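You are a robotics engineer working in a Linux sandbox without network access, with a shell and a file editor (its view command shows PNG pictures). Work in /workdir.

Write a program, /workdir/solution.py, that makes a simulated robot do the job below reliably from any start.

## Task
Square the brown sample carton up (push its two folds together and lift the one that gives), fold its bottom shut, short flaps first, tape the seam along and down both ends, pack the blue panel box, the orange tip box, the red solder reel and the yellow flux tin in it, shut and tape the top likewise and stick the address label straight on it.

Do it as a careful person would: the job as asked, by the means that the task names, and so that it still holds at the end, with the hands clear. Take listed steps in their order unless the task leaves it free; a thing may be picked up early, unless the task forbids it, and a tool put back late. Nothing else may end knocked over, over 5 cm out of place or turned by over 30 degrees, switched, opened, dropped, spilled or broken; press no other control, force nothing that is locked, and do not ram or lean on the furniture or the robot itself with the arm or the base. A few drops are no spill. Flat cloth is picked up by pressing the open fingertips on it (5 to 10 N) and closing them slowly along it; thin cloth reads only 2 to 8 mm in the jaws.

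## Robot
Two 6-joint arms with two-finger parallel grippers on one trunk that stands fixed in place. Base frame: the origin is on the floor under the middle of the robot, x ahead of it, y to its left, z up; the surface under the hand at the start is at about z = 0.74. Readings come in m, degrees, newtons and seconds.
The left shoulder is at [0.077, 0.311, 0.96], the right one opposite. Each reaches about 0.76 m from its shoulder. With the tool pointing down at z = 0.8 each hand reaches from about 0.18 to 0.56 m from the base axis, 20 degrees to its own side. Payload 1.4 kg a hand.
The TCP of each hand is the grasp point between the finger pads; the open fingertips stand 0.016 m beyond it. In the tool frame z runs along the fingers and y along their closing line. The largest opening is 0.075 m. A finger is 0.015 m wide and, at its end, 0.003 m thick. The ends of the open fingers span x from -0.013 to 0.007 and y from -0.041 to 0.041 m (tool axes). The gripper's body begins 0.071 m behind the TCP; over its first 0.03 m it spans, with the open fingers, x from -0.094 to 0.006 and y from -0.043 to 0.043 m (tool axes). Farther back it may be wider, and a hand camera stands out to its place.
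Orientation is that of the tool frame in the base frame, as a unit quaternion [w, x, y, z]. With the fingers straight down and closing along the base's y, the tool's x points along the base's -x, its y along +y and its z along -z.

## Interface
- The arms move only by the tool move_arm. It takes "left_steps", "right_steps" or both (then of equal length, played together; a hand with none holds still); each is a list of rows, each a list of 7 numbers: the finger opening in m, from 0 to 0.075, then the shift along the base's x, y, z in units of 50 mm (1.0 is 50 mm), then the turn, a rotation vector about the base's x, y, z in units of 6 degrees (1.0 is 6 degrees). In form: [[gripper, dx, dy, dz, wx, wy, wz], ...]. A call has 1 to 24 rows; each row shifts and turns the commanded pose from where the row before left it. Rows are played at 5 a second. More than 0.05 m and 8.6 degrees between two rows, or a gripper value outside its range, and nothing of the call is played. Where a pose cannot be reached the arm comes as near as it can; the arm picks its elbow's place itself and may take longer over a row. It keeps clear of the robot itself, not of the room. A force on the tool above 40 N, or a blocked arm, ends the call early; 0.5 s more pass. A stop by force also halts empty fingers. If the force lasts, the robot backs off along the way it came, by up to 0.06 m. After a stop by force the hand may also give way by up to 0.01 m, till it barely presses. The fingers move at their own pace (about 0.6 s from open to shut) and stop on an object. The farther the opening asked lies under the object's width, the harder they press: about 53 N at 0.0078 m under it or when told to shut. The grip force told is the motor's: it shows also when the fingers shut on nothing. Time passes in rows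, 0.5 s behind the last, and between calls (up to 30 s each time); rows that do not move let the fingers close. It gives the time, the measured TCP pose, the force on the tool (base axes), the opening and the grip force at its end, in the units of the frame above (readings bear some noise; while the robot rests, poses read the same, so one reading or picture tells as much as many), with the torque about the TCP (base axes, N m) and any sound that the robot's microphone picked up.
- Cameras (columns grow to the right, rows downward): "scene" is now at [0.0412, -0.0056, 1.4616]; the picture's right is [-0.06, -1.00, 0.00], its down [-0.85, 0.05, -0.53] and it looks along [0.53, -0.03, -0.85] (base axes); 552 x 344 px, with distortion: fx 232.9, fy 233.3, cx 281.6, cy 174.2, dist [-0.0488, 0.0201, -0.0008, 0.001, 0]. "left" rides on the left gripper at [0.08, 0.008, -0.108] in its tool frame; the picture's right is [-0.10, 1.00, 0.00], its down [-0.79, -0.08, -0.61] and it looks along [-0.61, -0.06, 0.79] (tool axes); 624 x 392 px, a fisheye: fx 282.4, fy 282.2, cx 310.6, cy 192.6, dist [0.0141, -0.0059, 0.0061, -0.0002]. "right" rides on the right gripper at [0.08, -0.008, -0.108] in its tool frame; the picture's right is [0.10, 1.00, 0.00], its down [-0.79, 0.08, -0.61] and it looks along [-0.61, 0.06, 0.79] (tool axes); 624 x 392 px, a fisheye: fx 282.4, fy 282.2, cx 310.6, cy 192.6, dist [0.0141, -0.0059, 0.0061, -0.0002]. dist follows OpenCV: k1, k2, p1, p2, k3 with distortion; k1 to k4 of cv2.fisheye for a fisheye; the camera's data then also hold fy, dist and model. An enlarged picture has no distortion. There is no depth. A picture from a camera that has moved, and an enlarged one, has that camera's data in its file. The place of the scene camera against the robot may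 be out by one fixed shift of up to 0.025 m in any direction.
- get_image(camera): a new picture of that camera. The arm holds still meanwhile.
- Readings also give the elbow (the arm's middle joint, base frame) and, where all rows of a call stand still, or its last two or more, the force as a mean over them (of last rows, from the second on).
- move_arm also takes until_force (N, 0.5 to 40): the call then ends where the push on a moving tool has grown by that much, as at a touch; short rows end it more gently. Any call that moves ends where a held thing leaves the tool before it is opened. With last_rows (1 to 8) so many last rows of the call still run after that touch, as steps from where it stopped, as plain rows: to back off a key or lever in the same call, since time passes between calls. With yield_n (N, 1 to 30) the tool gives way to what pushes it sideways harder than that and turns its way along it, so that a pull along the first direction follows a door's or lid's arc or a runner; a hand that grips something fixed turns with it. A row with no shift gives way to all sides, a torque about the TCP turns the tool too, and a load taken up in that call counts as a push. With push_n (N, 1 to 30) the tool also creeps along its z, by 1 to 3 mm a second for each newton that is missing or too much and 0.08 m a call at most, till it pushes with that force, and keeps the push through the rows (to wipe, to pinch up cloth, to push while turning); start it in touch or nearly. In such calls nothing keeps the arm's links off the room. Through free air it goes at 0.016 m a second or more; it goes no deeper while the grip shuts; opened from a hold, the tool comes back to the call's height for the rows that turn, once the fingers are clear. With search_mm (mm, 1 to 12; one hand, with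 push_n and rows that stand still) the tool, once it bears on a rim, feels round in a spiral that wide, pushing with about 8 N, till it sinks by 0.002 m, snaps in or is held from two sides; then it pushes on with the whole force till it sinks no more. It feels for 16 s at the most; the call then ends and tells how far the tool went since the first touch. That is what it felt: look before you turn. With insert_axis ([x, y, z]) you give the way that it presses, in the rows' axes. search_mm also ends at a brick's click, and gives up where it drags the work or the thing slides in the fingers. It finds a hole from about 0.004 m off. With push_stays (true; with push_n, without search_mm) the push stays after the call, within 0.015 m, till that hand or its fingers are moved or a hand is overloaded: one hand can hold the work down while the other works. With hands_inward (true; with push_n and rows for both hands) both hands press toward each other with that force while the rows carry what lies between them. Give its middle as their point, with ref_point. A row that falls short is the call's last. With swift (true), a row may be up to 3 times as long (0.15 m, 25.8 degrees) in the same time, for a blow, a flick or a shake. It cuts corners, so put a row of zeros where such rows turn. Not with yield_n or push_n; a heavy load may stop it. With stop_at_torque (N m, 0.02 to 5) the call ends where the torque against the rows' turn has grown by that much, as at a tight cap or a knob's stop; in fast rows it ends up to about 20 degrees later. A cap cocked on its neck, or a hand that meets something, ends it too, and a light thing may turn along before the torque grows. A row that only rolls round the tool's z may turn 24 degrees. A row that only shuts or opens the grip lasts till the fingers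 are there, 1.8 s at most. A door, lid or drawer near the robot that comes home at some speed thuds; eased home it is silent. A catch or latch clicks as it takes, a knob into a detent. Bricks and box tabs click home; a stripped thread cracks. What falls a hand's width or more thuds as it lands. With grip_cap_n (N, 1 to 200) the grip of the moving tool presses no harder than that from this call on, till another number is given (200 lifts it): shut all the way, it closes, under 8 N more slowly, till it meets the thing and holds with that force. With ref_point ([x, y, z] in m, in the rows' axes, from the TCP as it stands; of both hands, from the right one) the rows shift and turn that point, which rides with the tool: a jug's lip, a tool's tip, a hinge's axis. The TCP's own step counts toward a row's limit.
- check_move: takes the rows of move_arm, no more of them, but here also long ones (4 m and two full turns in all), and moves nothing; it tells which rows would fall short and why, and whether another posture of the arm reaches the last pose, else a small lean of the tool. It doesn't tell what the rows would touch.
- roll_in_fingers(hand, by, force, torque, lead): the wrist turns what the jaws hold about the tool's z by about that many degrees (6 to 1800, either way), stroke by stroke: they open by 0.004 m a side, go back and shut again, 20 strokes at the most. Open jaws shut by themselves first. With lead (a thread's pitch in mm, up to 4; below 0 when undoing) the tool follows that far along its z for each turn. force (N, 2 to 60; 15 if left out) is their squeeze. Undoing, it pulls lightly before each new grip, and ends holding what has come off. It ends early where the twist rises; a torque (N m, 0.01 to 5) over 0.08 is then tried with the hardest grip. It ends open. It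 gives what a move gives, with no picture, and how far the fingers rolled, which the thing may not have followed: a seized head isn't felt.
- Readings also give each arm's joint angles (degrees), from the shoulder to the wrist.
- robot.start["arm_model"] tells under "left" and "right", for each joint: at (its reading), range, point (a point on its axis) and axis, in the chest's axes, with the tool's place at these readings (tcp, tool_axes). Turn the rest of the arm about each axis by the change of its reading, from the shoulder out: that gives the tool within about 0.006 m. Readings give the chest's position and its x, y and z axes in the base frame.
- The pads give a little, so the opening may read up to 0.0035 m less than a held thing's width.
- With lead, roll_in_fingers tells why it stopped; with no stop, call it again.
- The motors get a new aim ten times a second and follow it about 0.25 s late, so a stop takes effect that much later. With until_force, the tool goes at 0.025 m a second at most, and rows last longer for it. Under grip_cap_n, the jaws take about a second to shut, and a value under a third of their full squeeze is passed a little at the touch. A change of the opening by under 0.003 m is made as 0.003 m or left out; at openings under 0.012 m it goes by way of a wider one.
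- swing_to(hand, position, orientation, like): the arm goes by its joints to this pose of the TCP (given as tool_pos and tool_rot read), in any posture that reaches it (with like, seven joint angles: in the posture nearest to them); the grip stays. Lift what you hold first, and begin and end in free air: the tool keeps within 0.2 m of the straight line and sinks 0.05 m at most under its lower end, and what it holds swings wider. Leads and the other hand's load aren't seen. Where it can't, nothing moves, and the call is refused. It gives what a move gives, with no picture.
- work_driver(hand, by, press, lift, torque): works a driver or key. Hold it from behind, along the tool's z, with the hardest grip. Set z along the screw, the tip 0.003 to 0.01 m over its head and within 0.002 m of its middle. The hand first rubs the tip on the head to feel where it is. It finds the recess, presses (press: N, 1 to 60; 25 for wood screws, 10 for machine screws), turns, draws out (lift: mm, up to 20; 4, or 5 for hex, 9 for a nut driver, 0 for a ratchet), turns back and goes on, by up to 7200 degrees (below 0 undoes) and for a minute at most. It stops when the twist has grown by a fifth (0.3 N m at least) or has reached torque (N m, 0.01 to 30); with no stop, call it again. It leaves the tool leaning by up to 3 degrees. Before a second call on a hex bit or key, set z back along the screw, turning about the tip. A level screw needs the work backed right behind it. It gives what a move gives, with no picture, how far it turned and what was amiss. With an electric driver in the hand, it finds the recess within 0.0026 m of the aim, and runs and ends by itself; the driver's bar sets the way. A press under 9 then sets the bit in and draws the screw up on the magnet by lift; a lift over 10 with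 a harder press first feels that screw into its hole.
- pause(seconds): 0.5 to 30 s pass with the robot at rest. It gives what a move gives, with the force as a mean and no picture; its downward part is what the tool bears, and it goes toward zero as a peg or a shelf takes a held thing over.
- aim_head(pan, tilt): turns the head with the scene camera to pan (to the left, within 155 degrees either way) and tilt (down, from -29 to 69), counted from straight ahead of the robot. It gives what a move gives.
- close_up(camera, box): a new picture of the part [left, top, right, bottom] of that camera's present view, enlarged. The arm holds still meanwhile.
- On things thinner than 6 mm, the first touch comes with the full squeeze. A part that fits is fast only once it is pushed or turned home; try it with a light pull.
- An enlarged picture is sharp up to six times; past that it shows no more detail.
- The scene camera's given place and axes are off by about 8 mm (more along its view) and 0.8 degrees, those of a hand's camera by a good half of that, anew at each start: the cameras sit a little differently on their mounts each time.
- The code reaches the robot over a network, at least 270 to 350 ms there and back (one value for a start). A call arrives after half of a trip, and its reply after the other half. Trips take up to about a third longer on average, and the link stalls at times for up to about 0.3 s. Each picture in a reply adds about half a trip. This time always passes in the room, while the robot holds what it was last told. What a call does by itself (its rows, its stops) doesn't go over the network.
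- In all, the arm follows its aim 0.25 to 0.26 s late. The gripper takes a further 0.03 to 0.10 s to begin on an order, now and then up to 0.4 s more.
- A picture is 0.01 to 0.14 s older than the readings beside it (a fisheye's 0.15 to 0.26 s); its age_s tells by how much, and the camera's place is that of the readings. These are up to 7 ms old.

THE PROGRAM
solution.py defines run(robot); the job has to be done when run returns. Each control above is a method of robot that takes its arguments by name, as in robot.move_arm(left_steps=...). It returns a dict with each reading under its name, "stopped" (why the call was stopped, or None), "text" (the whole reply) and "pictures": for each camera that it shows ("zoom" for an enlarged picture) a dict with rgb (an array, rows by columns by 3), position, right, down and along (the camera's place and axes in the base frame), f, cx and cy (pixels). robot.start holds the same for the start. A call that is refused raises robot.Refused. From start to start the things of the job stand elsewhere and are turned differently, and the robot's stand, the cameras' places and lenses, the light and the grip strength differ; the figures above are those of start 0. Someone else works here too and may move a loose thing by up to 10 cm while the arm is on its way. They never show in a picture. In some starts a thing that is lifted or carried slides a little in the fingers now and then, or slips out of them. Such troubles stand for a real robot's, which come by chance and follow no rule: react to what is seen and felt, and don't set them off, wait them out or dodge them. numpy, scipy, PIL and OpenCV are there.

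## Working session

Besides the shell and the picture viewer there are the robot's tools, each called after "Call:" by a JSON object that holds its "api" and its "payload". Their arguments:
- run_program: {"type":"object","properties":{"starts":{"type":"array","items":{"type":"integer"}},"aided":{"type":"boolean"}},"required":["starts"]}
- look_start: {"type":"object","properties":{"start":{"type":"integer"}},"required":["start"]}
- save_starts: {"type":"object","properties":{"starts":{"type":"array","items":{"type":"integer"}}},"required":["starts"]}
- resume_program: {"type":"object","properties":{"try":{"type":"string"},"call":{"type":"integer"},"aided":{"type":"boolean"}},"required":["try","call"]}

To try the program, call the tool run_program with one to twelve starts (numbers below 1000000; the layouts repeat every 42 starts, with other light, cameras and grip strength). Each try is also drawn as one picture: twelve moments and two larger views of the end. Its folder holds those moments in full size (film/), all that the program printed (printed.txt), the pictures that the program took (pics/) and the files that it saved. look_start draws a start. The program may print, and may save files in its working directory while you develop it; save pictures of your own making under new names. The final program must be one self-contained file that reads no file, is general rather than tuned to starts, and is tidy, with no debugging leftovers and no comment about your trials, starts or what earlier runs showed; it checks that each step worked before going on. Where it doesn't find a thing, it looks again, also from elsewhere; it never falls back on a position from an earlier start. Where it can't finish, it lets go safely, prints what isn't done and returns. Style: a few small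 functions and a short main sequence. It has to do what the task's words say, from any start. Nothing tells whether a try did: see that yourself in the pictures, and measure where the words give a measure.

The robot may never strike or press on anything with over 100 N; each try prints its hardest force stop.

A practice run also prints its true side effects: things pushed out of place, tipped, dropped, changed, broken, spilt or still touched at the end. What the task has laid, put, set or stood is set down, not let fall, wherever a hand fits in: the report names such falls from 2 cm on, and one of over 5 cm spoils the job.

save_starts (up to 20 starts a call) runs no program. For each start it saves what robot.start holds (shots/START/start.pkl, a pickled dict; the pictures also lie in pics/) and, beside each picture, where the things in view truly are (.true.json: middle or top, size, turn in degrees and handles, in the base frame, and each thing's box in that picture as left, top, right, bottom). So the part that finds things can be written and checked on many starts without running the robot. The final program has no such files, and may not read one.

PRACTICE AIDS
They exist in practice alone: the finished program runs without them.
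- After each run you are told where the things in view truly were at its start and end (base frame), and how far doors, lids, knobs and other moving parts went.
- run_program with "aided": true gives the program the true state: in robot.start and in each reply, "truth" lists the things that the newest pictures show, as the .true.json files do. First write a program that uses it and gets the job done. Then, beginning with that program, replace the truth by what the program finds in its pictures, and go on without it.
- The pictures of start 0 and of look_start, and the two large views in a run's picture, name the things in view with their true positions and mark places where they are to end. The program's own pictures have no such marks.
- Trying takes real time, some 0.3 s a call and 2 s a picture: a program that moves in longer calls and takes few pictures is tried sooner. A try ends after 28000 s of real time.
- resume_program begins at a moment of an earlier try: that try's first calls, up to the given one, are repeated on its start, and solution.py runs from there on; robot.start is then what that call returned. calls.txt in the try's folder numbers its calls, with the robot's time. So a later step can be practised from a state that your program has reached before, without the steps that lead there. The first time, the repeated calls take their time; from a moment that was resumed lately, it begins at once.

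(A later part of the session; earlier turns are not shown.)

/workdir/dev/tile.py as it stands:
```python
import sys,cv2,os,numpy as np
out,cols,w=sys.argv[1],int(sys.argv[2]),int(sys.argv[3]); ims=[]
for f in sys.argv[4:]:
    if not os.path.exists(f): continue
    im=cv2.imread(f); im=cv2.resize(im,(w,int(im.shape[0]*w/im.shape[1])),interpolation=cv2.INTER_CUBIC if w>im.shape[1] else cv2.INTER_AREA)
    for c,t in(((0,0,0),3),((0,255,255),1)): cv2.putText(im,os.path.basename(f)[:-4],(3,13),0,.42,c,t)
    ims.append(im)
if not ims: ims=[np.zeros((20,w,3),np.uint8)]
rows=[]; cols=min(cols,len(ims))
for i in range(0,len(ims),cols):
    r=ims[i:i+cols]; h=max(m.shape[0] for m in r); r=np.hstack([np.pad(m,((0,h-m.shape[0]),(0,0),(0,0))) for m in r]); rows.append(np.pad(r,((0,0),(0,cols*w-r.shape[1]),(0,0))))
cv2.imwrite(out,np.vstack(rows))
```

View /workdir/runs/125_start1/film.png

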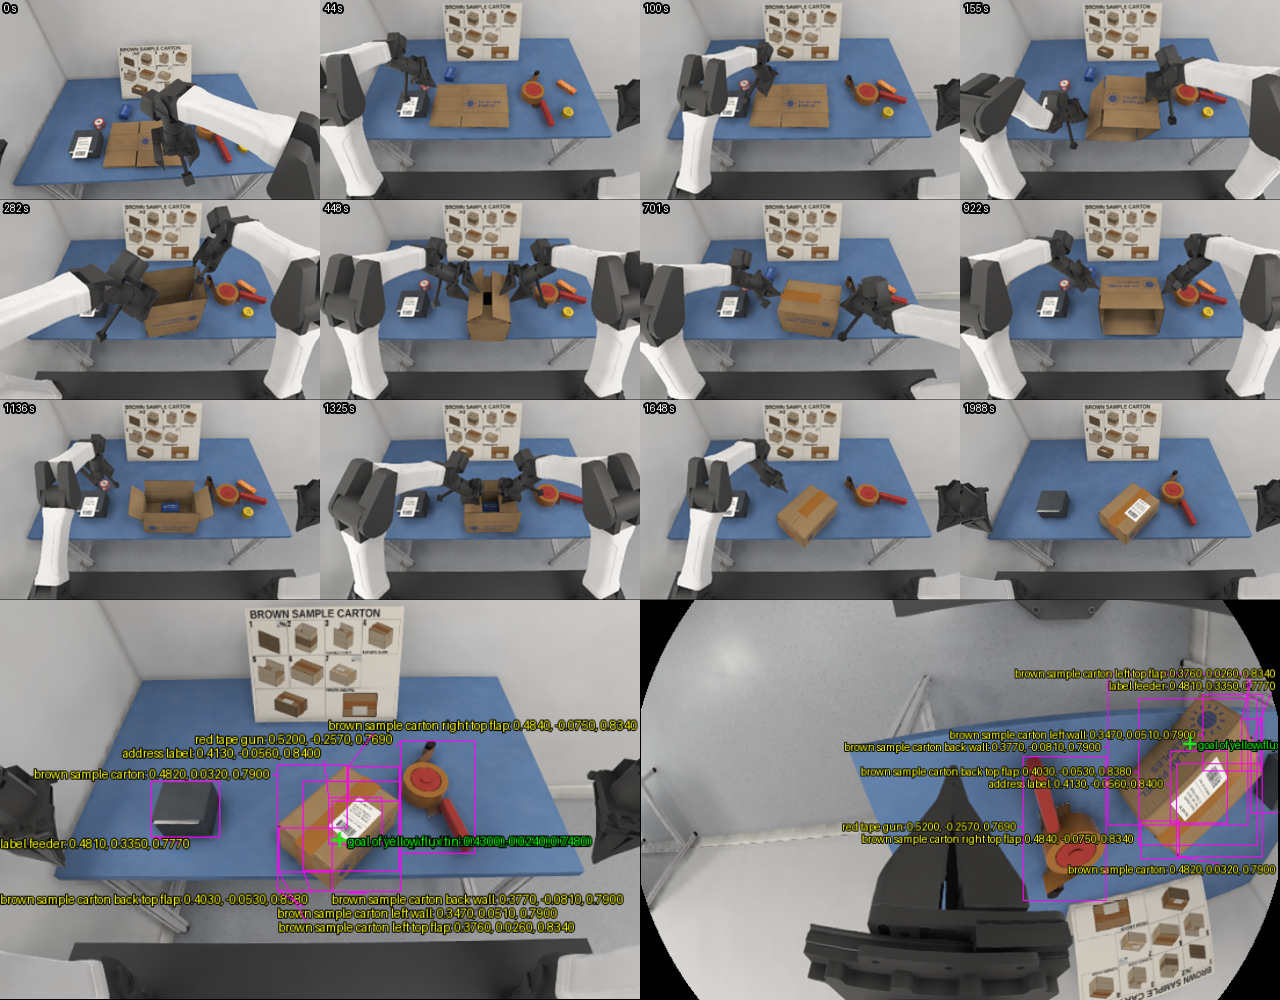

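```bash
cd /workdir && cat src/g_carry.py src/h_flaps.py
```

```text
# ---------------------------------------------------------------- moving the squared carton

LYING = Item('card tape', (LENGTH, .175, WIDTH), 180)   # on its side, with the bottom shut


def work_spot(bench, yaw):
    """A place that suits both arms, and where the carton has room to turn."""
    def score(spot):
        return min(bench.room(spot.at(z=.02)[None], CARTON), .19) - .25 * norm(spot.at() - vec(.39, -.02, TABLE))
    return max((Spot(x, y, yaw) for x in np.arange(max(.3, bench.near + .105), .52, .01)
                for y in np.arange(-.12, .12, .01)), key=score)


def pinched(bench, path, half, force):
    """Stages that carry the carton between two fingertips.

    path lists their middle, the way from left to right, and how far the hands are swung about it.
    """
    def way(hand, lean, tilt, roll):
        def aim(middle, azimuth, swing=0., off=0.):
            inward, away = SIDE[hand] * heading(azimuth), heading(azimuth + 90)
            axes = rot(np.cross(away, Z), tilt + swing) @ leaning(heading(180 + SIDE[hand] * roll), 0, inward, lean)
            return touching(middle - (half + off) * inward, axes, inward).pressing(force * inward * (off == 0))
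        return [aim(*path[0], off=.04).moved(.03 * Z), aim(*path[0], off=.012), *(aim(*place) for place in path),
                aim(*path[-1], off=.012), aim(*path[-1], off=.04).moved(.03 * Z)]
    return together(way, bench.obstacles(CARTON), (30, 24), (0, 15, -15, 30, -30, 45, -45), (50, 42, 65))


def carry(bench, plan):
    arms = bench.arms
    near, *path, off, above = bench.approach(CARTON, lambda spot: plan(spot)[0])
    arms.follow(near)
    if arms.stroke(*path):
        arms.follow(path[-1], limit=5, tries=4)         # the soft arms trail behind a heavy carton
        arms.lead = {hand: np.zeros(6) for hand in SIDE}
        arms.stroke(off, above)


def tip_over(bench):
    """Lifts the carton by its end walls, swings its taped bottom away by a quarter turn, and sets it down."""
    def plan(spot):
        start, end = spot.at(0, -.045, .113), goal.at(0, .025, .123)
        path = [(start + part * (end - start) + rise * (TABLE + .182 - start[2]) * Z,
                 spot.yaw + part * (goal.yaw - spot.yaw), swing)
                for part, rise, swing in ((0, 0, 30), (0, .5, 18), (.2, 1, 0), (.6, 1, -15), (1, .9, -30), (1, .4, -30), (1, 0, -30))]
        return pinched(bench, path, LENGTH / 2, 11)

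    standing, goal = bench.kinds[CARTON], work_spot(bench, -90)
    for _ in range(3):
        bring(bench, -90, .03)
        carry(bench, plan)
        bench.kinds[CARTON], bench.spots[CARTON] = LYING, goal
        spot = bench.find(CARTON)
        if bench.detail.share([spot.box((-.1, .1), (.01, .075), (WIDTH, WIDTH)).corners()], 'card tape') < .95:
            return                                      # the printed wall is uppermost
        bench.kinds[CARTON], bench.spots[CARTON] = standing, spot._replace(bend=90)
    raise Trouble('the carton does not tip over')


def stand_up(bench, kind=Sleeve(), bend=90):
    """Scoops up the near upper flap, carries the carton by it, and tips it over its far lower edge at the work spot."""
    def plan(spot):
        def way(hand, first, skew, last, offset):
            def aim(pitch, slope, width=0., part=0., lift=0.):
                bent = (slope - pitch) * (width == 0) + 4 * part * (width > 0)
                body = spot.toward(goal, part).axes @ spin(0, -pitch)
                foot = (1 - part) * spot.at(0, (kind.rim + FLAP) / 2, lift) + part * goal.at(0, -WIDTH / 2, lift)
                axes = body @ spin(0, pitch - slope) @ spin(2, -SIDE[hand] * skew) @ frame(Y, -SIDE[hand] * X)
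                edge = foot + body @ vec(-SIDE[hand] * offset, -kind.rim - FLAP * cos(bent), .155 + FLAP * sin(bent))
                return Aim(edge, axes, width, vec(0, -SIDE[hand] * width / 2 * (1 - part), -.022))

            start = aim(0, first, .062).opened(.075)
            scoop = [aim(part * first, first, width) for part, width in ((.2, .06), (.5, .04), (.75, .022), (.85, 0))]
            carried = [aim(slope - 4, slope, 0, part, .014) for part, slope in np.linspace((0, first), (1, last), 6)]
            return [start.moved(-.07 * start.axes[:, 2]), start, *scoop, aim(first - 19, first), *carried,
                    aim(last - 6, last, 0, 1), aim(last, last, .014, 1), aim(90, last, .035, 1)]
        return either(way, bench.obstacles(CARTON), (20, 30, 40, 50), (20, 30, 10), (84, 78, 72), (0, .04))[0]

    arms, goal = bench.arms, work_spot(bench, -90)
    for _ in range(4):
        bench.park()
        stages = bench.approach(CARTON, plan)
        hand, = stages[0]
        arms.follow(stages[0])
        arms.glide(*stages[1:5], step=.008)
        arms.wait(.5)
        if arms.width(hand) > .001 and arms.glide(*stages[5:], step=.01):
            bench.kinds[CARTON], bench.spots[CARTON] = kind, goal._replace(bend=bend)
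        arms.let_go(hand, .04)
        bench.find(CARTON)
        if bench.kinds[CARTON] is kind:
            return
    raise Trouble('the carton cannot be stood up')


def turn_over(bench):
    tip_over(bench)
    stand_up(bench, Standing(UPRIGHT, 'short'), 0)


def shear(bench, spot):
    """How far the sleeve's walls are from square, by the upper edges of its ends and the foot of its near wall."""
    view, short, across = bench.detail, heading(spot.yaw + spot.bend), heading(spot.yaw + spot.bend - 90)
    ends = [view.edge_turn('card tape', spot.at(s * .114, 0, .246), .07 * short, s * across)
            for s in (1, -1) if s * (view.origin - spot.at()) @ across < .095]
    near = -np.sign(short[0])
    foot = view.edge_turn('card tape', spot.at() + near * WIDTH / 2 * short, .1 * spot.axes[:, 0], near * spot.axes[:, 1])
    return spot.bend - 90 + np.mean([turn for turn in ends if turn is not None] or [0]) - (foot or 0)


def true_up(bench):
    """Open jaws astride the two sharper corners press them together, under the camera, till the walls are square."""
    def plan(spot):
        def way(hand, flip, lean):
            wall = -SIDE[hand] * spot.axes[:, 0], -SIDE[hand] * sense * heading(spot.yaw + spot.bend)
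            corner, out = spot.at(z=.22) + (LENGTH * wall[0] + WIDTH * wall[1]) / 2, unit(wall[0] + wall[1])
            aim = Aim(corner, leaning(flip * out, 0, outward(hand, corner), lean), .04)
            return [aim.moved(.012 * out + .06 * Z), aim.moved(.012 * out), aim.moved(-.035 * out)]
        return together(way, bench.obstacles(CARTON), (1, -1), (30, 20, 40))[0]

    arms = bench.arms
    for _ in range(4):
        off = shear(bench, bench.find(CARTON))
        if abs(off) < 2.3:
            return
        sense = -np.sign(off)
        stage, _ = bench.approach(CARTON, plan)
        arms.follow(stage)
        inward, step, spot = unit(stage['right'].point - stage['left'].point), .012, bench.spots[CARTON]
        for _ in range(25):
            stage = {hand: aim.moved(SIDE[hand] * step * inward) for hand, aim in stage.items()}
            spot = arms.glide(stage, step=.005) and bench.match(CARTON, bench.close_on(CARTON, spot), [spot])
            if not spot or (off := -sense * shear(bench, spot)) < 1:
                break
            step = np.clip(.0007 * off, .0015, .006)
        arms.glide(*({hand: aim.moved(-SIDE[hand] * .02 * inward + rise * Z) for hand, aim in stage.items()} for rise in (0, .07)))
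    raise Trouble('the carton does not stay square')


def bring(bench, yaw, within=.018):
    """Slides and turns the standing carton to the work spot, at this yaw."""
    force = 6 if isinstance(bench.kinds[CARTON], Sleeve) else 9
    for _ in range(7):
        goal = work_spot(bench, yaw)
        if bench.spots[CARTON].apart(goal) < within:
            return

        def stroke(spot):
            sense = np.sign(goal.yaw - spot.yaw)
            azimuth = wrap(spot.yaw + 88 + 8 * sense, 90) - 88 - 8 * sense
            turn = np.clip(goal.yaw - spot.yaw, -138 - azimuth, -36 - azimuth)
            return azimuth, goal._replace(yaw=spot.yaw + turn, bend=spot.bend)

        def plan(spot):
            azimuth, end = stroke(spot)
            places = [spot.toward(end, part) for part in np.linspace(0, 1, 7)]
            path = [(place.at(z=bench.kinds[CARTON].rim - .025 + .004 * (place is not places[0])),
                     azimuth + place.yaw - spot.yaw) for place in places]
            return pinched(bench, path, LENGTH / 2 if abs(sin(azimuth - spot.yaw)) < .5 else WIDTH / 2, force)

        carry(bench, plan)
        bench.spots[CARTON] = stroke(bench.spots[CARTON])[1]
        bench.find(CARTON)
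    raise Trouble('the carton does not come to its place')


# ---------------------------------------------------------------- folding the flaps

def facing(spot, hand):
    """The spot, turned by right angles till its x points to this hand's side."""
    return spot._replace(yaw=90 * SIDE[hand] + wrap(spot.yaw, 90))


def fold(bench, yaw, plan):
    """Folds two opposite flaps at once, so that the carton stays put, and holds them till their creases have set."""
    arms = bench.arms
    for _ in range(3):
        if isinstance(bench.kinds[CARTON], Sleeve):     # pushed at its ends, it folds flat unless it is square
            bring(bench, yaw, .05)
            true_up(bench)
        else:
            bring(bench, yaw, .018 if bench.spots[CARTON].bend > -15 else .08)
        *stages, last = bench.approach(CARTON, plan)
        done = arms.follow(*stages, within=.006, tries=4, limit=16, most=.03) and arms.follow(last, limit=11, most=.012)
        arms.wait(20 if done else .5)
        arms.withdraw(*SIDE, back=.11)
        if done:
            return
        bench.find(CARTON)
    raise Trouble('the flaps do not fold')


def splay(bench):
    """Bends the short flaps outward, to make room for the grippers."""
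    def plan(spot):
        def way(hand, turn, tilt):
            def aim(angle, off=0.):
                flap = side.axes @ spin(1, angle)
                point = side.at(.112, 0, UPRIGHT) + flap @ vec(-.002 - off, 0, .055)
                return touching(point, leaning(heading(side.yaw + SIDE[hand] * turn), tilt), flap[:, 0])
            side = facing(spot, hand)
            return [aim(0, .025).moved(.05 * Z), aim(0, .025), *map(aim, range(0, 81, 10))]
        return together(way, bench.obstacles(CARTON), (0, 12, 24), (20, 28))[0]

    fold(bench, -90, plan)
    bench.spots[CARTON] = bench.spots[CARTON]._replace(bend=-45)
    bench.find(CARTON)


def fold_short(bench):
    """Folds the short flaps far in, so that they spring back to about level."""
    def plan(spot):
        def way(hand, turn):
            def aim(angle, off=0.):
                flap, radius = side.axes @ spin(1, -angle), np.interp(angle, (15, 75, 110), (.054, .05, .058))
                point = flap @ vec(.002 + off, 0, radius) if angle > 0 else FLAP * flap[:, 2] + side.axes @ vec(.002 + off, 0, -.021)
                axes = leaning(heading(side.yaw + SIDE[hand] * turn), min(42, 168 - angle))
                return touching(side.at(.112, 0, bench.kinds[CARTON].rim) + point, axes, -flap[:, 0])
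            side, first = facing(spot, hand), -60 * (spot.bend < -15)
            return [aim(first, .025).moved(.05 * Z), aim(first, .025), *map(aim, range(first, last + 1, 10))]
        return together(way, bench.obstacles(CARTON) + bench.kinds[CARTON].boxes(spot)[-2:], (0, 12, 24))[0]

    last = 150 if bench.kinds[CARTON].rim == BOTTOM_UP else 140     # at the top they meet the packed items
    fold(bench, -90, plan)
    bench.kinds[CARTON] = Standing(bench.kinds[CARTON].rim, 'long')
    bench.spots[CARTON] = bench.spots[CARTON]._replace(bend=0)
    bench.find(CARTON)


def fold_long(bench):
    """Each hand's upper finger folds a long flap; the lower one meets the wall, so that neither flap gets far ahead."""
    def plan(spot):
        def way(hand, tilt):
            def aim(gap, up, lean=54):
                axes = rot(out, -SIDE[hand] * tilt) @ leaning(SIDE[hand] * side.axes[:, 1], 0, -out, lean)
                return Aim(side.at(WIDTH / 2 + gap - .066 * cos(lean), 0, bench.kinds[CARTON].rim + up), axes, .066,
                           TIP + vec(-.003, .033 * np.sign(axes[2, 1]), 0))
            side = facing(spot, hand)
            out = side.axes[:, 0]
            return [aim(.07, .1), aim(.064, .053), *(aim(*place) for place in np.linspace((.039, .055), (.011, .049), 5)),
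                    *(aim(.004, *place) for place in np.linspace((.044, 54), (.003, 42), 6)), aim(.004, .003, 42).pressing(-5 * Z)]
        return together(way, bench.obstacles(CARTON), (0, 15, -15, 30))[0]

    fold(bench, 0, plan)
    bench.spots[CARTON] = bench.spots[CARTON]._replace(bend=52)
    bench.find(CARTON)
```

```bash
cd /workdir && sed -n '/== stand/,/#212/p' runs/125_start2/log.txt | cut -c1-170; echo; sed -n '/== aside/,/#149/p' runs/125_start10/log.txt | cut -c1-170; echo; sed -n '/== long/,$p' runs/125_start12/log.txt | cut -c1-150 | head -24; ls runs/125_start2/*.png runs/125_start10/*.png
```

```text
== stand  call 128  t=261
#129 t=261 find carton (0.383,0.001,-90,93) m0.06 err 0,-2,0 tilt 90 bbf=0 btf=0 bw=89 fbf=0 lbf=0 lw=90 rbf=0 rtf=0 rw=90
   shear 0.7
#132 t=270 find carton (0.383,0.001,-90,93) m0.08 err 0,-2,0 tilt 90 bbf=0 bw=89 fbf=0 lbf=0 ltf=0 lw=90 rbf=0 rtf=0 rw=90
#161 t=326 find carton (0.379,-0.090,-89,90) m0.20 err 4,-1,0 tilt 90 bbf=-1 btf=1 bw=91 fbf=0 ftf=1 lbf=6 lw=88 rbf=24 rw=88
== short  call 162  t=326
#166 t=339 find carton (0.379,-0.089,-89,4) m0.13 err 4,0,0 tilt 90 bbf=-1 fbf=0 lbf=6 ltf=0 lw=88 rbf=24 rtf=0 rw=88
   no match carton m0.81
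   no match carton m0.88
#178 t=359 find carton (0.304,-0.027,-36,88) m0.14 err 13,6,2 tilt 85 bbf=1 btf=0 bw=85 lbf=5 ltf=0 lw=94 rbf=18 rtf=0 rw=94
   no match carton m0.72
   no match carton m0.84
#184 t=369 find carton (0.311,-0.028,-37,88) m0.19 err 16,6,-2 tilt 85 bbf=1 btf=0 bw=90 fbf=1 ftf=0 lbf=5 lw=89 rbf=18 rw=89
  ! 186 move_arm ['stopped in row 3 (right hand): the arm was blocked (hand on something outside)']
#194 t=392 find carton (0.405,-0.052,-30,44) m0.23 err 4,-1,-4 tilt 79 bbf=-2 btf=1 bw=107 fbf=5 lbf=1 ltf=0 lw=72 rbf=14 rw=72
#199 t=400 find carton (0.316,-0.046,-5,-18) m0.06 err -14,2,0 tilt 0 bbf=-1 btf=1 bw=101 fbf=0 lbf=1 lw=78 rbf=17 rtf=-1 rw=78
#202 t=405 find carton (0.312,-0.046,-5,-18) m0.08 err 1,42,0 tilt 0 bbf=-1 btf=1 bw=101 fbf=0 ftf=1 lbf=1 ltf=0 rbf=17 rtf=-1
#212 t=421 find carton (0.306,-0.072,-3,-18) m0.03 err 24,48,0 tilt 0 bbf=-3 btf=1 bw=108 fbf=0 ftf=1 lbf=1 rbf=17 rtf=-1 rw=71

== aside  call 78  t=129
#79 t=129 find carton (0.444,-0.025,-86,0) m0.01 err 1,-2,0 tilt 0 bbf=0 bw=178 fbf=0 lbf=0 lw=2 rbf=0 rw=2
#82 t=143 find carton (0.444,-0.025,-86,0) m0.01 err 1,-2,0 tilt 0 bbf=0 btf=0 bw=178 ftf=0 lbf=0 ltf=0 lw=2 rbf=0 rw=2
#85 t=151 find carton (0.421,-0.057,-85,0) m0.01 err 2,-3,0 tilt 0 bbf=0 bw=178 fbf=0 ftf=0 lbf=0 ltf=0 lw=2 rbf=0 rw=2
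#88 t=160 find carton (0.412,0.017,-84,2) m0.03 err -1,-3,0 tilt 0 btf=0 bw=178 fbf=0 lbf=0 ltf=0 lw=2 rbf=0 rw=2
#126 t=257 find carton (0.426,-0.088,-85,94) m0.01 err 1,-3,0 tilt 0 bbf=0 btf=0 bw=87 fbf=0 ftf=0 lw=93 rbf=0 rtf=0 rw=93
== square  call 127  t=257
#132 t=272 find carton (0.442,-0.133,-85,111) m0.01 err 17,-48,0 tilt 0 bbf=0 btf=0 bw=87 fbf=0 lbf=0 ltf=0 lw=93 rbf=0 rw=93
#134 t=274 find carton (0.443,-0.136,-84,112) m0.00 err 18,-51,1 tilt 0 bbf=0 btf=0 bw=87 fbf=0 lbf=0 lw=93 rbf=0 rtf=0 rw=93
#143 t=289 find carton (0.483,-0.034,-89,65) m0.01 err 0,-3,0 tilt 0 bbf=1 btf=0 bw=119 fbf=1 lbf=0 lw=60 rbf=-1 rw=60
#149 t=307 find carton (0.481,-0.034,-88,65) m0.02 err -2,-3,0 tilt 0 bbf=1 btf=0 bw=119 fbf=1 lbf=0 lw=60 rbf=-1 rw=60

== long  call 395  t=798
#398 t=805 find carton (0.384,-0.019,2,62) m0.03 err 6,3,0 tilt 90 bbf=53 btf=0 bw=92 fbf=53 ftf=0 lbf=98 lw=87 rbf=91 rw=87
#407 t=824 find carton (0.385,-0.016,-40,77) m0.03 err 5,1,1 tilt 90 bbf=53 btf=0 bw=92 fbf=53 ftf=0 lbf=98 lw=87 rbf=91 rw=87
#410 t=833 find gun (0.249,-0.494,51,0) m0.01 err -2,9,0
   handle seen -8
#422 t=849 find gun (0.282,-0.485,61,0) m0.02 err -2,9,0
#424 t=851 find gun (0.282,-0.485,61,0) m0.01 err -2,9,0
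   handle seen -6
#437 t=867 find gun (0.330,-0.482,79,0) m0.02 err -1,8,0
#439 t=869 find gun (0.330,-0.482,79,0) m0.01 err -1,8,0
   handle seen 1
#452 t=885 find gun (0.374,-0.473,93,0) m0.02 err -2,7,0
#454 t=888 find gun (0.374,-0.472,93,0) m0.02 err -2,8,0
   handle seen 3
  ! 461 move_arm ['stopped in row 1 (right hand): the force on the tool passed its limit at 40 N']
Traceback (most recent call last):
  File "solution.py", line 2265, in steps
    D.tag=name; D.b=b; f(b); mark(b,name)
                       ~^^^
  File "solution.py", line 2368, in g
    f(b); shot(b,.17)
    ~^^^
  File "solution.py", line 1756, in tape_seam
    if lay_strip(bench) and taped(bench):
runs/125_start10/film.png
runs/125_start10/ov56.png
runs/125_start10/shot127.png
runs/125_start10/shot78.png
runs/125_start2/film.png
runs/125_start2/shot112.png
runs/125_start2/shot128.png
runs/125_start2/shot162.png
runs/125_start2/shot57.png
```

```bash
cd /workdir && cat src/i_gun.py
```

```text
# ---------------------------------------------------------------- handling the tape gun

ROLLER, HUB, BALANCE, GUN_WEIGHT = vec(.141, -.05, .029), vec(.037, .0075, .058), vec(.015, 0, .026), 4 * Z
GUN_BALLS = np.vstack([beads((-.14, -.017, .029), (-.02, -.017, .029), .018, 6),
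                       beads((.09, -.03, .029), ROLLER, .026, 2),
                       np.c_[vec(.037, .0075, .029) + .028 * spin(2, np.arange(0, 360, 60))[..., 0], np.full(6, .031)]])
TO_MOVE = [Hold(vec(x, -.017, .029), frame(vec(sin(slant), 0, -cos(slant)), -X))
           for x, slant in ((-.06, 18), (-.068, 8), (-.076, 0), (-.088, -10))]
TO_TAPE = Hold(vec(-.05, -.017, .025), frame(vec(sin(10), 0, -cos(10)), X))     # the wrist half a turn round


def over_gun(hold, spot, height, grip=0.):
    return hold.aim(spot.at(*BALANCE) + height * Z, spot.axes, BALANCE, grip)


def holds_gun(bench):
    return .016 < bench.arms.width('right') < .03


def handle_seen(bench, spot):
    """The spot, shifted sideways to where the right hand's camera sees the handle."""
    points = np.vstack([spot.at(), *bench.from_hand('right').blobs('red', TABLE + .04)])
    x, y, _ = ((points - spot.at(0, -.017)) @ spot.axes).T
    handle = y[(abs(x + .06) < .025) & (abs(y) < .045)]
    return spot.shifted(0, np.median(handle)) if len(handle) > 100 else spot


def find_fallen_gun(bench):
    """Looks for the gun in every way that it can lie."""
    def sightings():
        for patch in bench.wide().blobs('red', TABLE + .04, bench.hiding(GUN))[:3]:
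            view = bench.close(np.median(patch, 0), .25)
            guesses = [Spot(*np.median(patch, 0)[:2], yaw).shifted(ahead) for yaw in range(0, 360, 15) for ahead in (-.037, .09)]
            guesses = [guess for guess in guesses if guess.x > bench.near and guess.y > bench.right]
            for roll in (0, 90, -90, 180):
                kind = bench.kinds[GUN] = Gun(roll)
                if spot := guesses and bench.match(GUN, view, guesses):
                    yield view.cover, kind, spot

    for _ in range(2):
        bench.park()
        if best := max(sightings(), default=None):
            _, bench.kinds[GUN], bench.spots[GUN] = best
            return
    raise Trouble('the tape gun is lost')


def take_gun(bench, hold):
    """Lifts the gun by its handle."""
    def over(spot, *heights):
        return [{'right': over_gun(hold, spot, height, .066)} for height in heights]

    arms = bench.arms
    for _ in range(4):
        arms.follow(*bench.approach(GUN, lambda spot: over(spot, .09, .05)), within=.003, limit=8)
        seen = handle_seen(bench, bench.spots[GUN])
        arms.follow(*over(seen, .045, 0), within=.004, limit=8, tries=2)
        arms.grip('right', 0)
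        arms.wait(.5)
        if holds_gun(bench):
            del bench.spots[GUN]
            arms.load['right'] = hold.load(GUN_BALLS)
            arms.glide(*({'right': over_gun(hold, seen, up).pressing(NONE, GUN_WEIGHT)} for up in (.01, .09)), step=.01)
            return
        arms.let_go('right', .06)
    raise Trouble('the tape gun cannot be gripped')


def put_gun(bench, hold, spot):
    """Lays the gun down, or looks for it if it has slipped out on the way."""
    arms = bench.arms
    above, near = ({'right': over_gun(hold, spot, up).pressing(NONE, GUN_WEIGHT)} for up in (.1, .025))
    if holds_gun(bench):
        bench.go(above)
    if held := holds_gun(bench) and arms.follow(near):
        arms.glide({'right': over_gun(hold, spot, -.002)}, step=.005)
    arms.let_go('right', .06, .08)
    del arms.load['right']
    if held:
        bench.spots[GUN] = spot
        with suppress(Trouble):
            return bench.find(GUN)
    find_fallen_gun(bench)


def gun_rest(bench):
    """A free spot off to the right, where the gun lies so that the hand can take it either way round."""
    def room(spot):
        balls = placed(GUN_BALLS, spot.at(), spot.axes)
        free = min(box.gap(balls).min() for box in bench.furniture[1:] + bench.things(GUN) + TRUNK)
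        on_table = min(balls[4:, 0].min() - bench.near, balls[4:, 1].min() - bench.right) - .03
        aside = (np.linalg.norm((balls[:, :2] - (.42, 0)) * (.7, 1), axis=1) - balls[:, 3]).min()
        return min(free / .035, 1) + min(on_table / .02, 0) + 4 * min(aside, .34)

    def ease(spot):
        aims = [over_gun(hold, spot, up, .06) for hold in (TO_MOVE[1], TO_TAPE) for up in (0, .1)]
        return comfort('right', aims, bench.obstacles(GUN)).min()

    spots = [Spot(x, y, angle_of(x - .06, y + .3) + turn) for x in np.arange(.22, .56, .02)
             for y in np.arange(-.6, -.15, .025) for turn in (70, 85, 100, -70, -85, -100)]
    return max(sorted(spots, key=room)[-600:], key=lambda spot: room(spot) + 2 * min(ease(spot), .6))


def easiest_hold(bench, *spots):
    """The hold that suits the gun best at all these spots, and its score."""
    holds = [*TO_MOVE, TO_TAPE]
    scores = [comfort('right', [over_gun(hold, spot, up, .06) for spot in spots for up in (0, .09)],
                      bench.obstacles(GUN)).min().clip(max=.7) for hold in holds]
    return holds[np.argmax(scores)], max(scores)


def topple_gun(bench):
    """A fingertip tips the gun from its edge onto its side."""
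    def plan(spot):
        def way(hand, lean, turn):
            out, toward = outward(hand, spot.at()), -axes[:, 2]
            aim = touching(origin + axes @ HUB + .04 * Z, leaning(spin(2, turn) @ -out, 0, out, lean), toward)
            return [aim.moved(on * toward + up * Z) for on, up in ((-.025, .06), (-.025, 0), (.055, 0), (.055, .06))]
        origin, axes = bench.kinds[GUN].pose(spot)
        return either(way, bench.obstacles(GUN), (15, 30, 42, 54), (0, 45, -45))[0]

    near, *stages = bench.approach(GUN, plan)
    bench.arms.follow(near)
    bench.arms.stroke(*stages)
    find_fallen_gun(bench)


def flip_gun(bench):
    """Lets the upturned gun swing down from a light grip on its handle's end, and lays it down the right way up."""
    def arc(spot, side, camera, angles, grip=0.):
        axes = spot.axes @ frame(vec(sin(18), 0, -cos(18)), camera * X)
        return [Aim(spot.at(.14 - .27 * cos(angle), .017 * side, .029 + .3 * sin(angle)), axes, grip, NONE) for angle in angles]

    arms, spot = bench.arms, bench.spots.pop(GUN)
    (camera,), _ = easiest('right', lambda _, camera: arc(spot, 1, camera, (0, 90)), bench.obstacles(), (-1, 1))
    above, *down = ({'right': aim} for aim in arc(spot, 1, camera, (20, 10, 0), .066))
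    bench.go(above)
    arms.follow(*down, limit=8)
    arms.grip('right', 0, grip_cap_n=8)
    arms.wait(1.5)
    arms.glide(*({'right': aim} for aim in arc(spot, 1, camera, range(0, 91, 15))))
    arms.load['right'] = beads((0, 0, .04), (0, 0, .22), .06, 4)
    above, *down = ({'right': aim} for aim in arc(bench.gun_rest, -1, -camera, range(90, -1, -10)))
    bench.go(above)
    arms.glide(*down, step=.008)
    arms.let_go('right', .06)
    arms.grip('right', .06, grip_cap_n=200)
    del arms.load['right']
    find_fallen_gun(bench)


def move_gun(bench, goal):
    """Brings the gun to the goal, on its proper side, from wherever it lies."""
    for enough in np.linspace(.4, 0, 10):
        spot, roll = bench.spots[GUN], bench.kinds[GUN].roll
        if roll == 0 and spot.apart(goal._replace(yaw=spot.yaw + wrap(goal.yaw - spot.yaw))) < .04:
            return
        if abs(roll) == 90:
            topple_gun(bench)
        elif easiest_hold(bench, spot)[1] < enough:
            by_trunk = spot.at(-.09)[0] < .33 and spot.y < -.2
            drag(bench, GUN, HUB * (1, cos(roll), 1), .045 * X if by_trunk else .08 * unit(vec(.4, -.33, TABLE) - spot.at()), 12)
        elif roll:
            flip_gun(bench)
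        else:
            end = goal if easiest_hold(bench, spot, goal)[1] > 0 else bench.gun_rest
            hold = easiest_hold(bench, spot, end)[0]
            take_gun(bench, hold)
            put_gun(bench, hold, end)
    raise Trouble('the tape gun does not come to its place')
```

```bash
cd /workdir && python3 dev/tile.py view/t.png 3 420 runs/125_start2/shot128.png runs/125_start2/shot162.png runs/125_start10/shot127.png $(ls runs/125_start10/film/* | sed -n '9,11p') ; ls runs/125_start10/film; sed -n '128,162p' runs/125_start2/calls.txt | cut -c1-200 | head -50; grep -n "find gun\|handle" runs/125_start12/log.txt | head -5
```

```text
00_0s.png
01_15s.png
02_34s.png
03_58s.png
04_77s.png
05_101s.png
06_123s.png
07_158s.png
08_188s.png
09_261s.png
10_313s.png
11_380s.png
128 262.3 s close_up
129 262.9 s close_up
130 266.3 s move_arm
131 270.3 s move_arm
132 270.6 s close_up
133 272.6 s move_arm
134 274.2 s move_arm
135 275.3 s move_arm
136 276.4 s move_arm
137 277.4 s move_arm
138 278.4 s move_arm
139 279.4 s move_arm
140 280.6 s move_arm
141 281.6 s move_arm
142 282.7 s move_arm
143 283.7 s move_arm
144 285.0 s move_arm
145 286.0 s move_arm
146 287.0 s move_arm
147 288.0 s move_arm
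148 289.1 s move_arm
149 290.1 s move_arm
150 291.1 s move_arm
151 292.3 s move_arm
152 293.5 s move_arm
153 295.3 s move_arm
154 296.5 s move_arm
155 297.8 s move_arm
156 299.3 s move_arm
157 301.1 s move_arm
158 302.1 s move_arm
159 322.9 s pause
160 325.5 s move_arm
161 325.8 s close_up
162 326.4 s close_up
1:#26 t=44 find gun (0.368,-0.297,11,0) m0.04 err -1,9,0
10:#34 t=52 find gun (0.367,-0.298,10,0) m0.04 err -2,8,0
11:   handle seen -11
12:#49 t=77 find gun (0.249,-0.495,51,0) m0.02 err -2,8,0
86:#410 t=833 find gun (0.249,-0.494,51,0) m0.01 err -2,9,0
```

View /workdir/view/t.png

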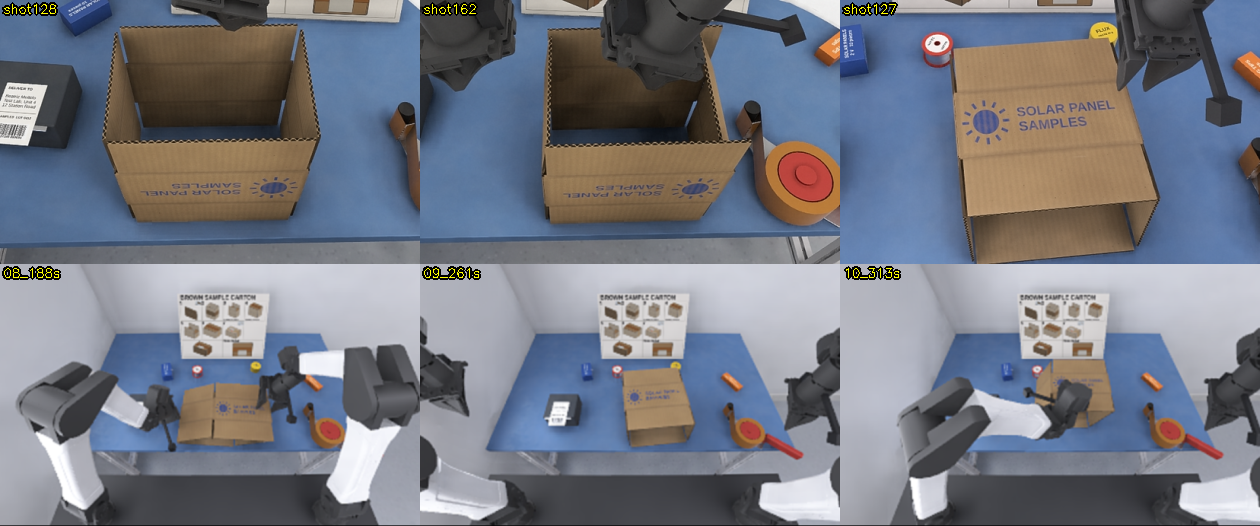

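```bash
cd /workdir && cat src/e_bench.py; sed -n '/def misfit/,/def hue_at/p;/def fit/,/def fingertip/p' src/c_see.py
```

```text
PARKED = {hand: Aim(vec(.25, .4 * s, .99), leaning(heading(-160 * s))) for hand, s in SIDE.items()}


class Bench:
    """What is known of the table and the things on it."""

    def __init__(self, arms):
        self.arms = arms
        self.fix = np.zeros(6)
        self.kinds = {GUN: Gun(), CARTON: Flat(), FEEDER: Feeder(), **ITEMS}
        self.spots = {}
        self.gun_home = self.gun_rest = None            # where it belongs, and where it waits between the strips
        self.drawings = []                              # the brown patches on the board
        self.furniture = [Box(vec(.5, 0, .72), vec(.5, 1, .1)), Box(vec(.85, 0, .9), vec(.25, .35, .15)),
                          Box(vec(.5, .75, 1), vec(1, .2, 1))]
        self.park()
        arms.call('aim_head', pan=0, tilt=55)
        self.tables = {camera: table_colour(self.picture('get_image', camera=camera)) for camera in ('scene', *SIDE)}
        self.wide()

    def picture(self, name, **arguments):
        return next(iter(self.arms.call(name, **arguments)['pictures'].values()))

    def wide(self):
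        self.whole = View(self.picture('get_image', camera='scene'), self.tables['scene'], self.fix)
        return self.whole

    def close(self, point, half):
        """An enlarged view that reaches `half` above and below the point."""
        size = self.whole.colour.shape[::-1]
        half = vec(1.4, 1) * half * self.whole.matrix[0, 0] / ((point - self.whole.origin) @ self.whole.axes[:, 2])
        middle = np.clip(self.whole.project(point), half, size - half)
        box = [int(edge) for edge in (*(middle - half), *(middle + half))]
        self.detail = View(self.picture('close_up', camera='scene', box=box), self.tables['scene'], self.fix)
        return self.detail

    def from_hand(self, hand):
        return View(self.picture('get_image', camera=hand), self.tables[hand])

    def things(self, *but):
        return [box for name, spot in self.spots.items() if name not in but for box in self.kinds[name].boxes(spot)]

    def obstacles(self, *but):
        return self.furniture + self.things(*but)

    def go(self, stage, *but):
        """Takes the hands through free air to their aims; an idle hand that is in the way is parked first."""
        def apart(hand):
            return arms.apart(hand, joints(hand, stage[hand]), stage[hand].grip)

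        arms, obstacles = self.arms, self.obstacles(*but)
        idle = set(SIDE) - set(arms.load)
        for hand in sorted(stage, key=apart, reverse=True):
            if OTHER[hand] in idle and (apart(hand) < .04 or arms.plan(hand, stage[hand], obstacles) is None):
                arms.travel(OTHER[hand], PARKED[OTHER[hand]], obstacles)
            arms.travel(hand, stage[hand], obstacles)
            idle.discard(hand)

    def park(self, *hands):
        self.go({hand: PARKED[hand] for hand in hands or set(SIDE) - set(self.arms.load)})

    def calibrate(self):
        """Corrects the scene camera's pose by where it sees the fingertips."""
        sightings = []
        for pair in (((.28, .12, .86), (.5, -.1, .86)), ((.5, .1, .86), (.28, -.12, .86)),
                     ((.38, .05, .86), (.44, -.28, .86)), ((.38, .07, .97), (.38, -.07, .97)),
                     ((.5, .2, .89), (.38, -.03, .86))):
            self.go({hand: Aim(vec(*point), leaning(-X, 15, -SIDE[hand] * Y, 35)) for hand, point in zip(SIDE, pair)})
            view = self.close(np.mean(pair, 0), .18)
            for hand, s in SIDE.items():
                tcp, axes = self.arms.pose(hand)
                sightings.append((view, tcp + vec(.002, .007 * s, 0), axes))     # a leaning hand droops
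        self.fix, agreeing = camera_fix(sightings)
        self.park()
        if agreeing < 6:
            raise Trouble('the scene camera does not see the fingertips')

    def survey(self):
        """Finds the table's edges, the board at its back with its drawings, the wall beside it, and all things."""
        top = self.wide().blobs('table', TABLE)[0]
        (self.near, self.right), (far, self.left) = np.percentile(top[:, :2], (.2, 99.8), axis=0)
        self.near += .005
        self.back = far - .21
        self.furniture = [Box(vec(self.near + .35, 0, TABLE - .1), vec(.36, 1, .1)),
                          Box(vec(far, (self.left + self.right) / 2, .9), vec(.21, .24, .16)),
                          Box(vec(.5, self.left + .22, 1), vec(1, .2, 1))]
        patches = self.whole.blobs('card tape orange', TABLE, [Spot(self.back - .5, 0, 0).block(1, 2, 0).corners()])
        self.drawings = [1.2 * patch - .2 * patch.mean(0) for patch in patches]
        for name in self.kinds:
            self.find(name)

    def hiding(self, name):
        """The outlines of what else is known to stand about."""
        board = self.drawings if name in (CARTON, GUN) else [self.furniture[1].corners()]
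        return board + [TRUNK[0].corners()] * (name != CARTON) + [
            solid for other, spot in self.spots.items() if other != name and self.kinds[other].size[2] > .01
            for _, solids in self.kinds[other].looks(spot) for solid in solids]

    def patches(self, name, view):
        """The places on the table where the view shows the thing's colour."""
        kind = self.kinds[name]
        middles = [np.median(patch, 0) for patch in view.blobs(kind.colour, TABLE + .7 * kind.size[2], self.hiding(name))]
        return [Spot(x, y, 0) for x, y, _ in middles if self.near < x < self.back + .1 and self.right < y < self.left][:4]

    def match(self, name, view, guesses):
        """The spot near one of the guesses where the view shows this thing, or None."""
        kind, hiding = self.kinds[name], [] if view.fisheye else self.hiding(name)
        guesses = guesses + [guess._replace(bend=bend) for guess in guesses for bend in kind.bends]
        moves = [(.002, 0, 0, 0), (0, .002, 0, 0), *[(0, 0, .2 / kind.size[0], 0)] * bool(kind.period),
                 *[(0, 0, 0, 2), (*.005 * heading(guesses[0].yaw)[:2], 0, 2)] * bool(kind.bends)]

        def spot_of(values):
            return Spot(*values[:3], np.clip(values[3], min(kind.bends, default=0), max(kind.bends, default=0)))

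        spot = spot_of(view.fit(lambda values: kind.looks(spot_of(values)), guesses, np.array(moves), hiding))
        shares = [[view.share(solids, colours, hiding) for colours in (own, 'table')]
                  for own, solids in kind.looks(spot) if kind.colour in own]
        if view.fisheye:                                # seen from low down, shiny things mirror the table
            return spot if all(own > .15 for own, _ in shares) else None
        self.misfit = view.misfit(kind.looks(spot), hiding + [self.furniture[1].corners()])
        return spot if all(own > .2 and own > 2 * table for own, table in shares) and self.misfit < .25 else None

    def search(self, name, view):
        """Where the thing is in this view, however it is turned, or None."""
        last = self.spots.get(name, Spot(0, 0, -90))
        most = 30 if name == CARTON and name in self.spots else self.kinds[name].period // 2
        guesses = [Spot(place.x, place.y, last.yaw + turn, last.bend)
                   for place in self.patches(name, view) for turn in range(-most, most + 1, 15)]
        return self.match(name, view, guesses) if guesses else None

    def close_on(self, name, spot):
        size = self.kinds[name].size
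        return self.close(spot.at(z=size[2] / 2), .06 + .45 * max(size))

    def sightings(self, name):
        """Tries where the thing was, then all over the table, then again with the arms out of the way."""
        if name in self.spots:
            yield self.match(name, self.close_on(name, self.spots[name]), [self.spots[name]])
            self.wide()
        for _ in range(2):
            for place in self.patches(name, self.whole):
                yield self.search(name, self.close_on(name, place))
            self.park()
            self.wide()

    def find(self, name):
        spot = next(filter(None, self.sightings(name)), None)
        if spot is None:
            raise Trouble('the %s is nowhere to be seen' % name)
        self.spots[name] = spot
        return spot

    def approach(self, name, plan):
        """Goes to the first stage of plan(spot), afresh if the thing has moved by then. Returns the other stages."""
        for _ in range(4):
            spot = self.spots[name]
            stages = plan(spot)
            self.go(stages[0])
            if self.find(name).apart(spot) < .012:
                self.go({hand: aim for hand, aim in stages[0].items() if self.arms.aim[hand] is not aim})
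                return stages[1:]
        raise Trouble('the %s does not stay in one place' % name)

    def holds(self, spot):
        """Whether the spot is well on the table."""
        return self.near + .06 < spot.x and self.right + .05 < spot.y < self.left - .06

    def room(self, points, *but):
        """How far the points are from the nearest thing."""
        balls = np.c_[points, np.zeros(len(points))]
        return min(box.gap(balls).min() for box in self.furniture[1:] + self.things(*but))


def drag(bench, name, top, shift, press):
    """A fingertip presses on the thing's own point `top`, and slides the thing along the table."""
    def plan(spot):
        def way(hand, lean, turn):
            out = outward(hand, spot.at())
            aim = touching(spot.at(*top), leaning(spin(2, turn) @ -out, 0, out, lean), -Z)
            return [aim.moved(.05 * Z), aim.moved(.012 * Z), aim.pressing(-press * Z),
                    aim.moved(shift).pressing(-press * Z, .6 * press * unit(shift)),
                    aim.moved(shift).pressing(-press / 3 * Z), aim.moved(shift + .05 * Z)]
        return either(way, bench.obstacles(name), (15, 30, 42, 54, 66), (0, 45, -45))[0]

    near, *stages = bench.approach(name, plan)
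    bench.arms.follow(near, within=.003)
    bench.arms.stroke(*stages)
    x, y, *rest = bench.spots[name]
    bench.spots[name] = Spot(x + shift[0], y + shift[1], *rest)
    bench.find(name)
    def misfit(self, looks, outside):
        """The bare table inside the outline and the thing's colours just around it, against its colours inside."""
        inside = self.draw([solid for _, solids in looks for solid in solids])
        around = cv2.dilate(inside, np.ones((int(inside.sum() ** .5 / 3) | 1,) * 2)) > inside | self.draw(outside)
        colours = set(' '.join(colours for colours, _ in looks).split())
        own = self.has(' '.join(colours - {'dark', 'grey', 'white'} or colours - {'dark'} or colours))
        return (self.has('table')[inside > 0].sum() + own[around].sum()) / (own[inside > 0].sum() + 1)

    def hue_at(self, points):
    def fit(self, looks, guesses, moves, outside=()):
        """The values for which looks(values), a list of (colours, solids), covers its colours best."""
        other = np.where(self.has('table'), -1, -.2)
        worth = {colours: np.where(self.has(colours) > self.draw(outside), 1, other).astype(np.float32)
                 for colours, _ in looks(guesses[0])}

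        def score(values):
            total, covered = 0., np.zeros(self.colour.shape, np.uint8)
            for colours, solids in looks(values):
                mask = cv2.subtract(self.draw(solids), covered)
                total += cv2.mean(worth[colours], mask)[0] * cv2.countNonZero(mask)
                covered |= mask
            return total

        def climb(values, sizes):
            best, start, most = score(values), values, 36 * np.abs(moves).max(0)
            for size in sizes:
                before = None
                while before != best:
                    before = best
                    for move in np.vstack([moves, -moves]) * size:
                        while (abs(values + move - start) <= most).all() and (tried := score(values + move)) > best:
                            best, values = tried, values + move
            return values, best

        guesses = sorted((vec(*guess) for guess in guesses), key=score)[-4:]
        rough, _ = max((climb(guess, (4, 2)) for guess in guesses), key=lambda found: found[1])
        values, self.cover = climb(rough, (1, .5, .25))
        return values

    def fingertip(self, tcp, axes, reach):
```

```bash
cd /workdir && ls runs/125_start12/pics | grep -v json | tail -22 | tr '\n' ' '; ls runs/125_start2/pics | grep -v json | sed -n '25,50p' | tr '\n' ' '; ls runs/125_start2/film runs/125_start12/film | tr '\n' ' '
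```

```text
386_zoom.png 387_zoom.png 391_zoom.png 401_zoom.png 405_zoom.png 413_zoom.png 416_zoom.png 440_zoom.png 441_zoom.png 444_zoom.png 453_zoom.png 456_zoom.png 458_right.png 469_zoom.png 471_zoom.png 474_right.png 484_zoom.png 486_zoom.png 489_right.png 500_zoom.png 502_zoom.png 505_right.png 048_right.png 063_zoom.png 067_zoom.png 068_zoom.png 069_zoom.png 074_zoom.png 078_zoom.png 082_zoom.png 086_zoom.png 090_zoom.png 136_zoom.png 137_zoom.png 143_zoom.png 154_zoom.png 155_zoom.png 156_zoom.png 160_zoom.png 192_zoom.png 193_zoom.png 197_zoom.png 207_zoom.png 209_scene.png 210_zoom.png 211_zoom.png 214_zoom.png 215_scene.png runs/125_start12/film: 00_0s.png 01_34s.png 02_58s.png 03_104s.png 04_136s.png 05_201s.png 06_261s.png 07_385s.png 08_477s.png 09_676s.png 10_795s.png 11_903s.png  runs/125_start2/film: 00_0s.png 01_16s.png 02_42s.png 03_68s.png 04_94s.png 05_128s.png 06_162s.png 07_224s.png 08_281s.png 09_360s.png 10_438s.png 11_530s.png 
```

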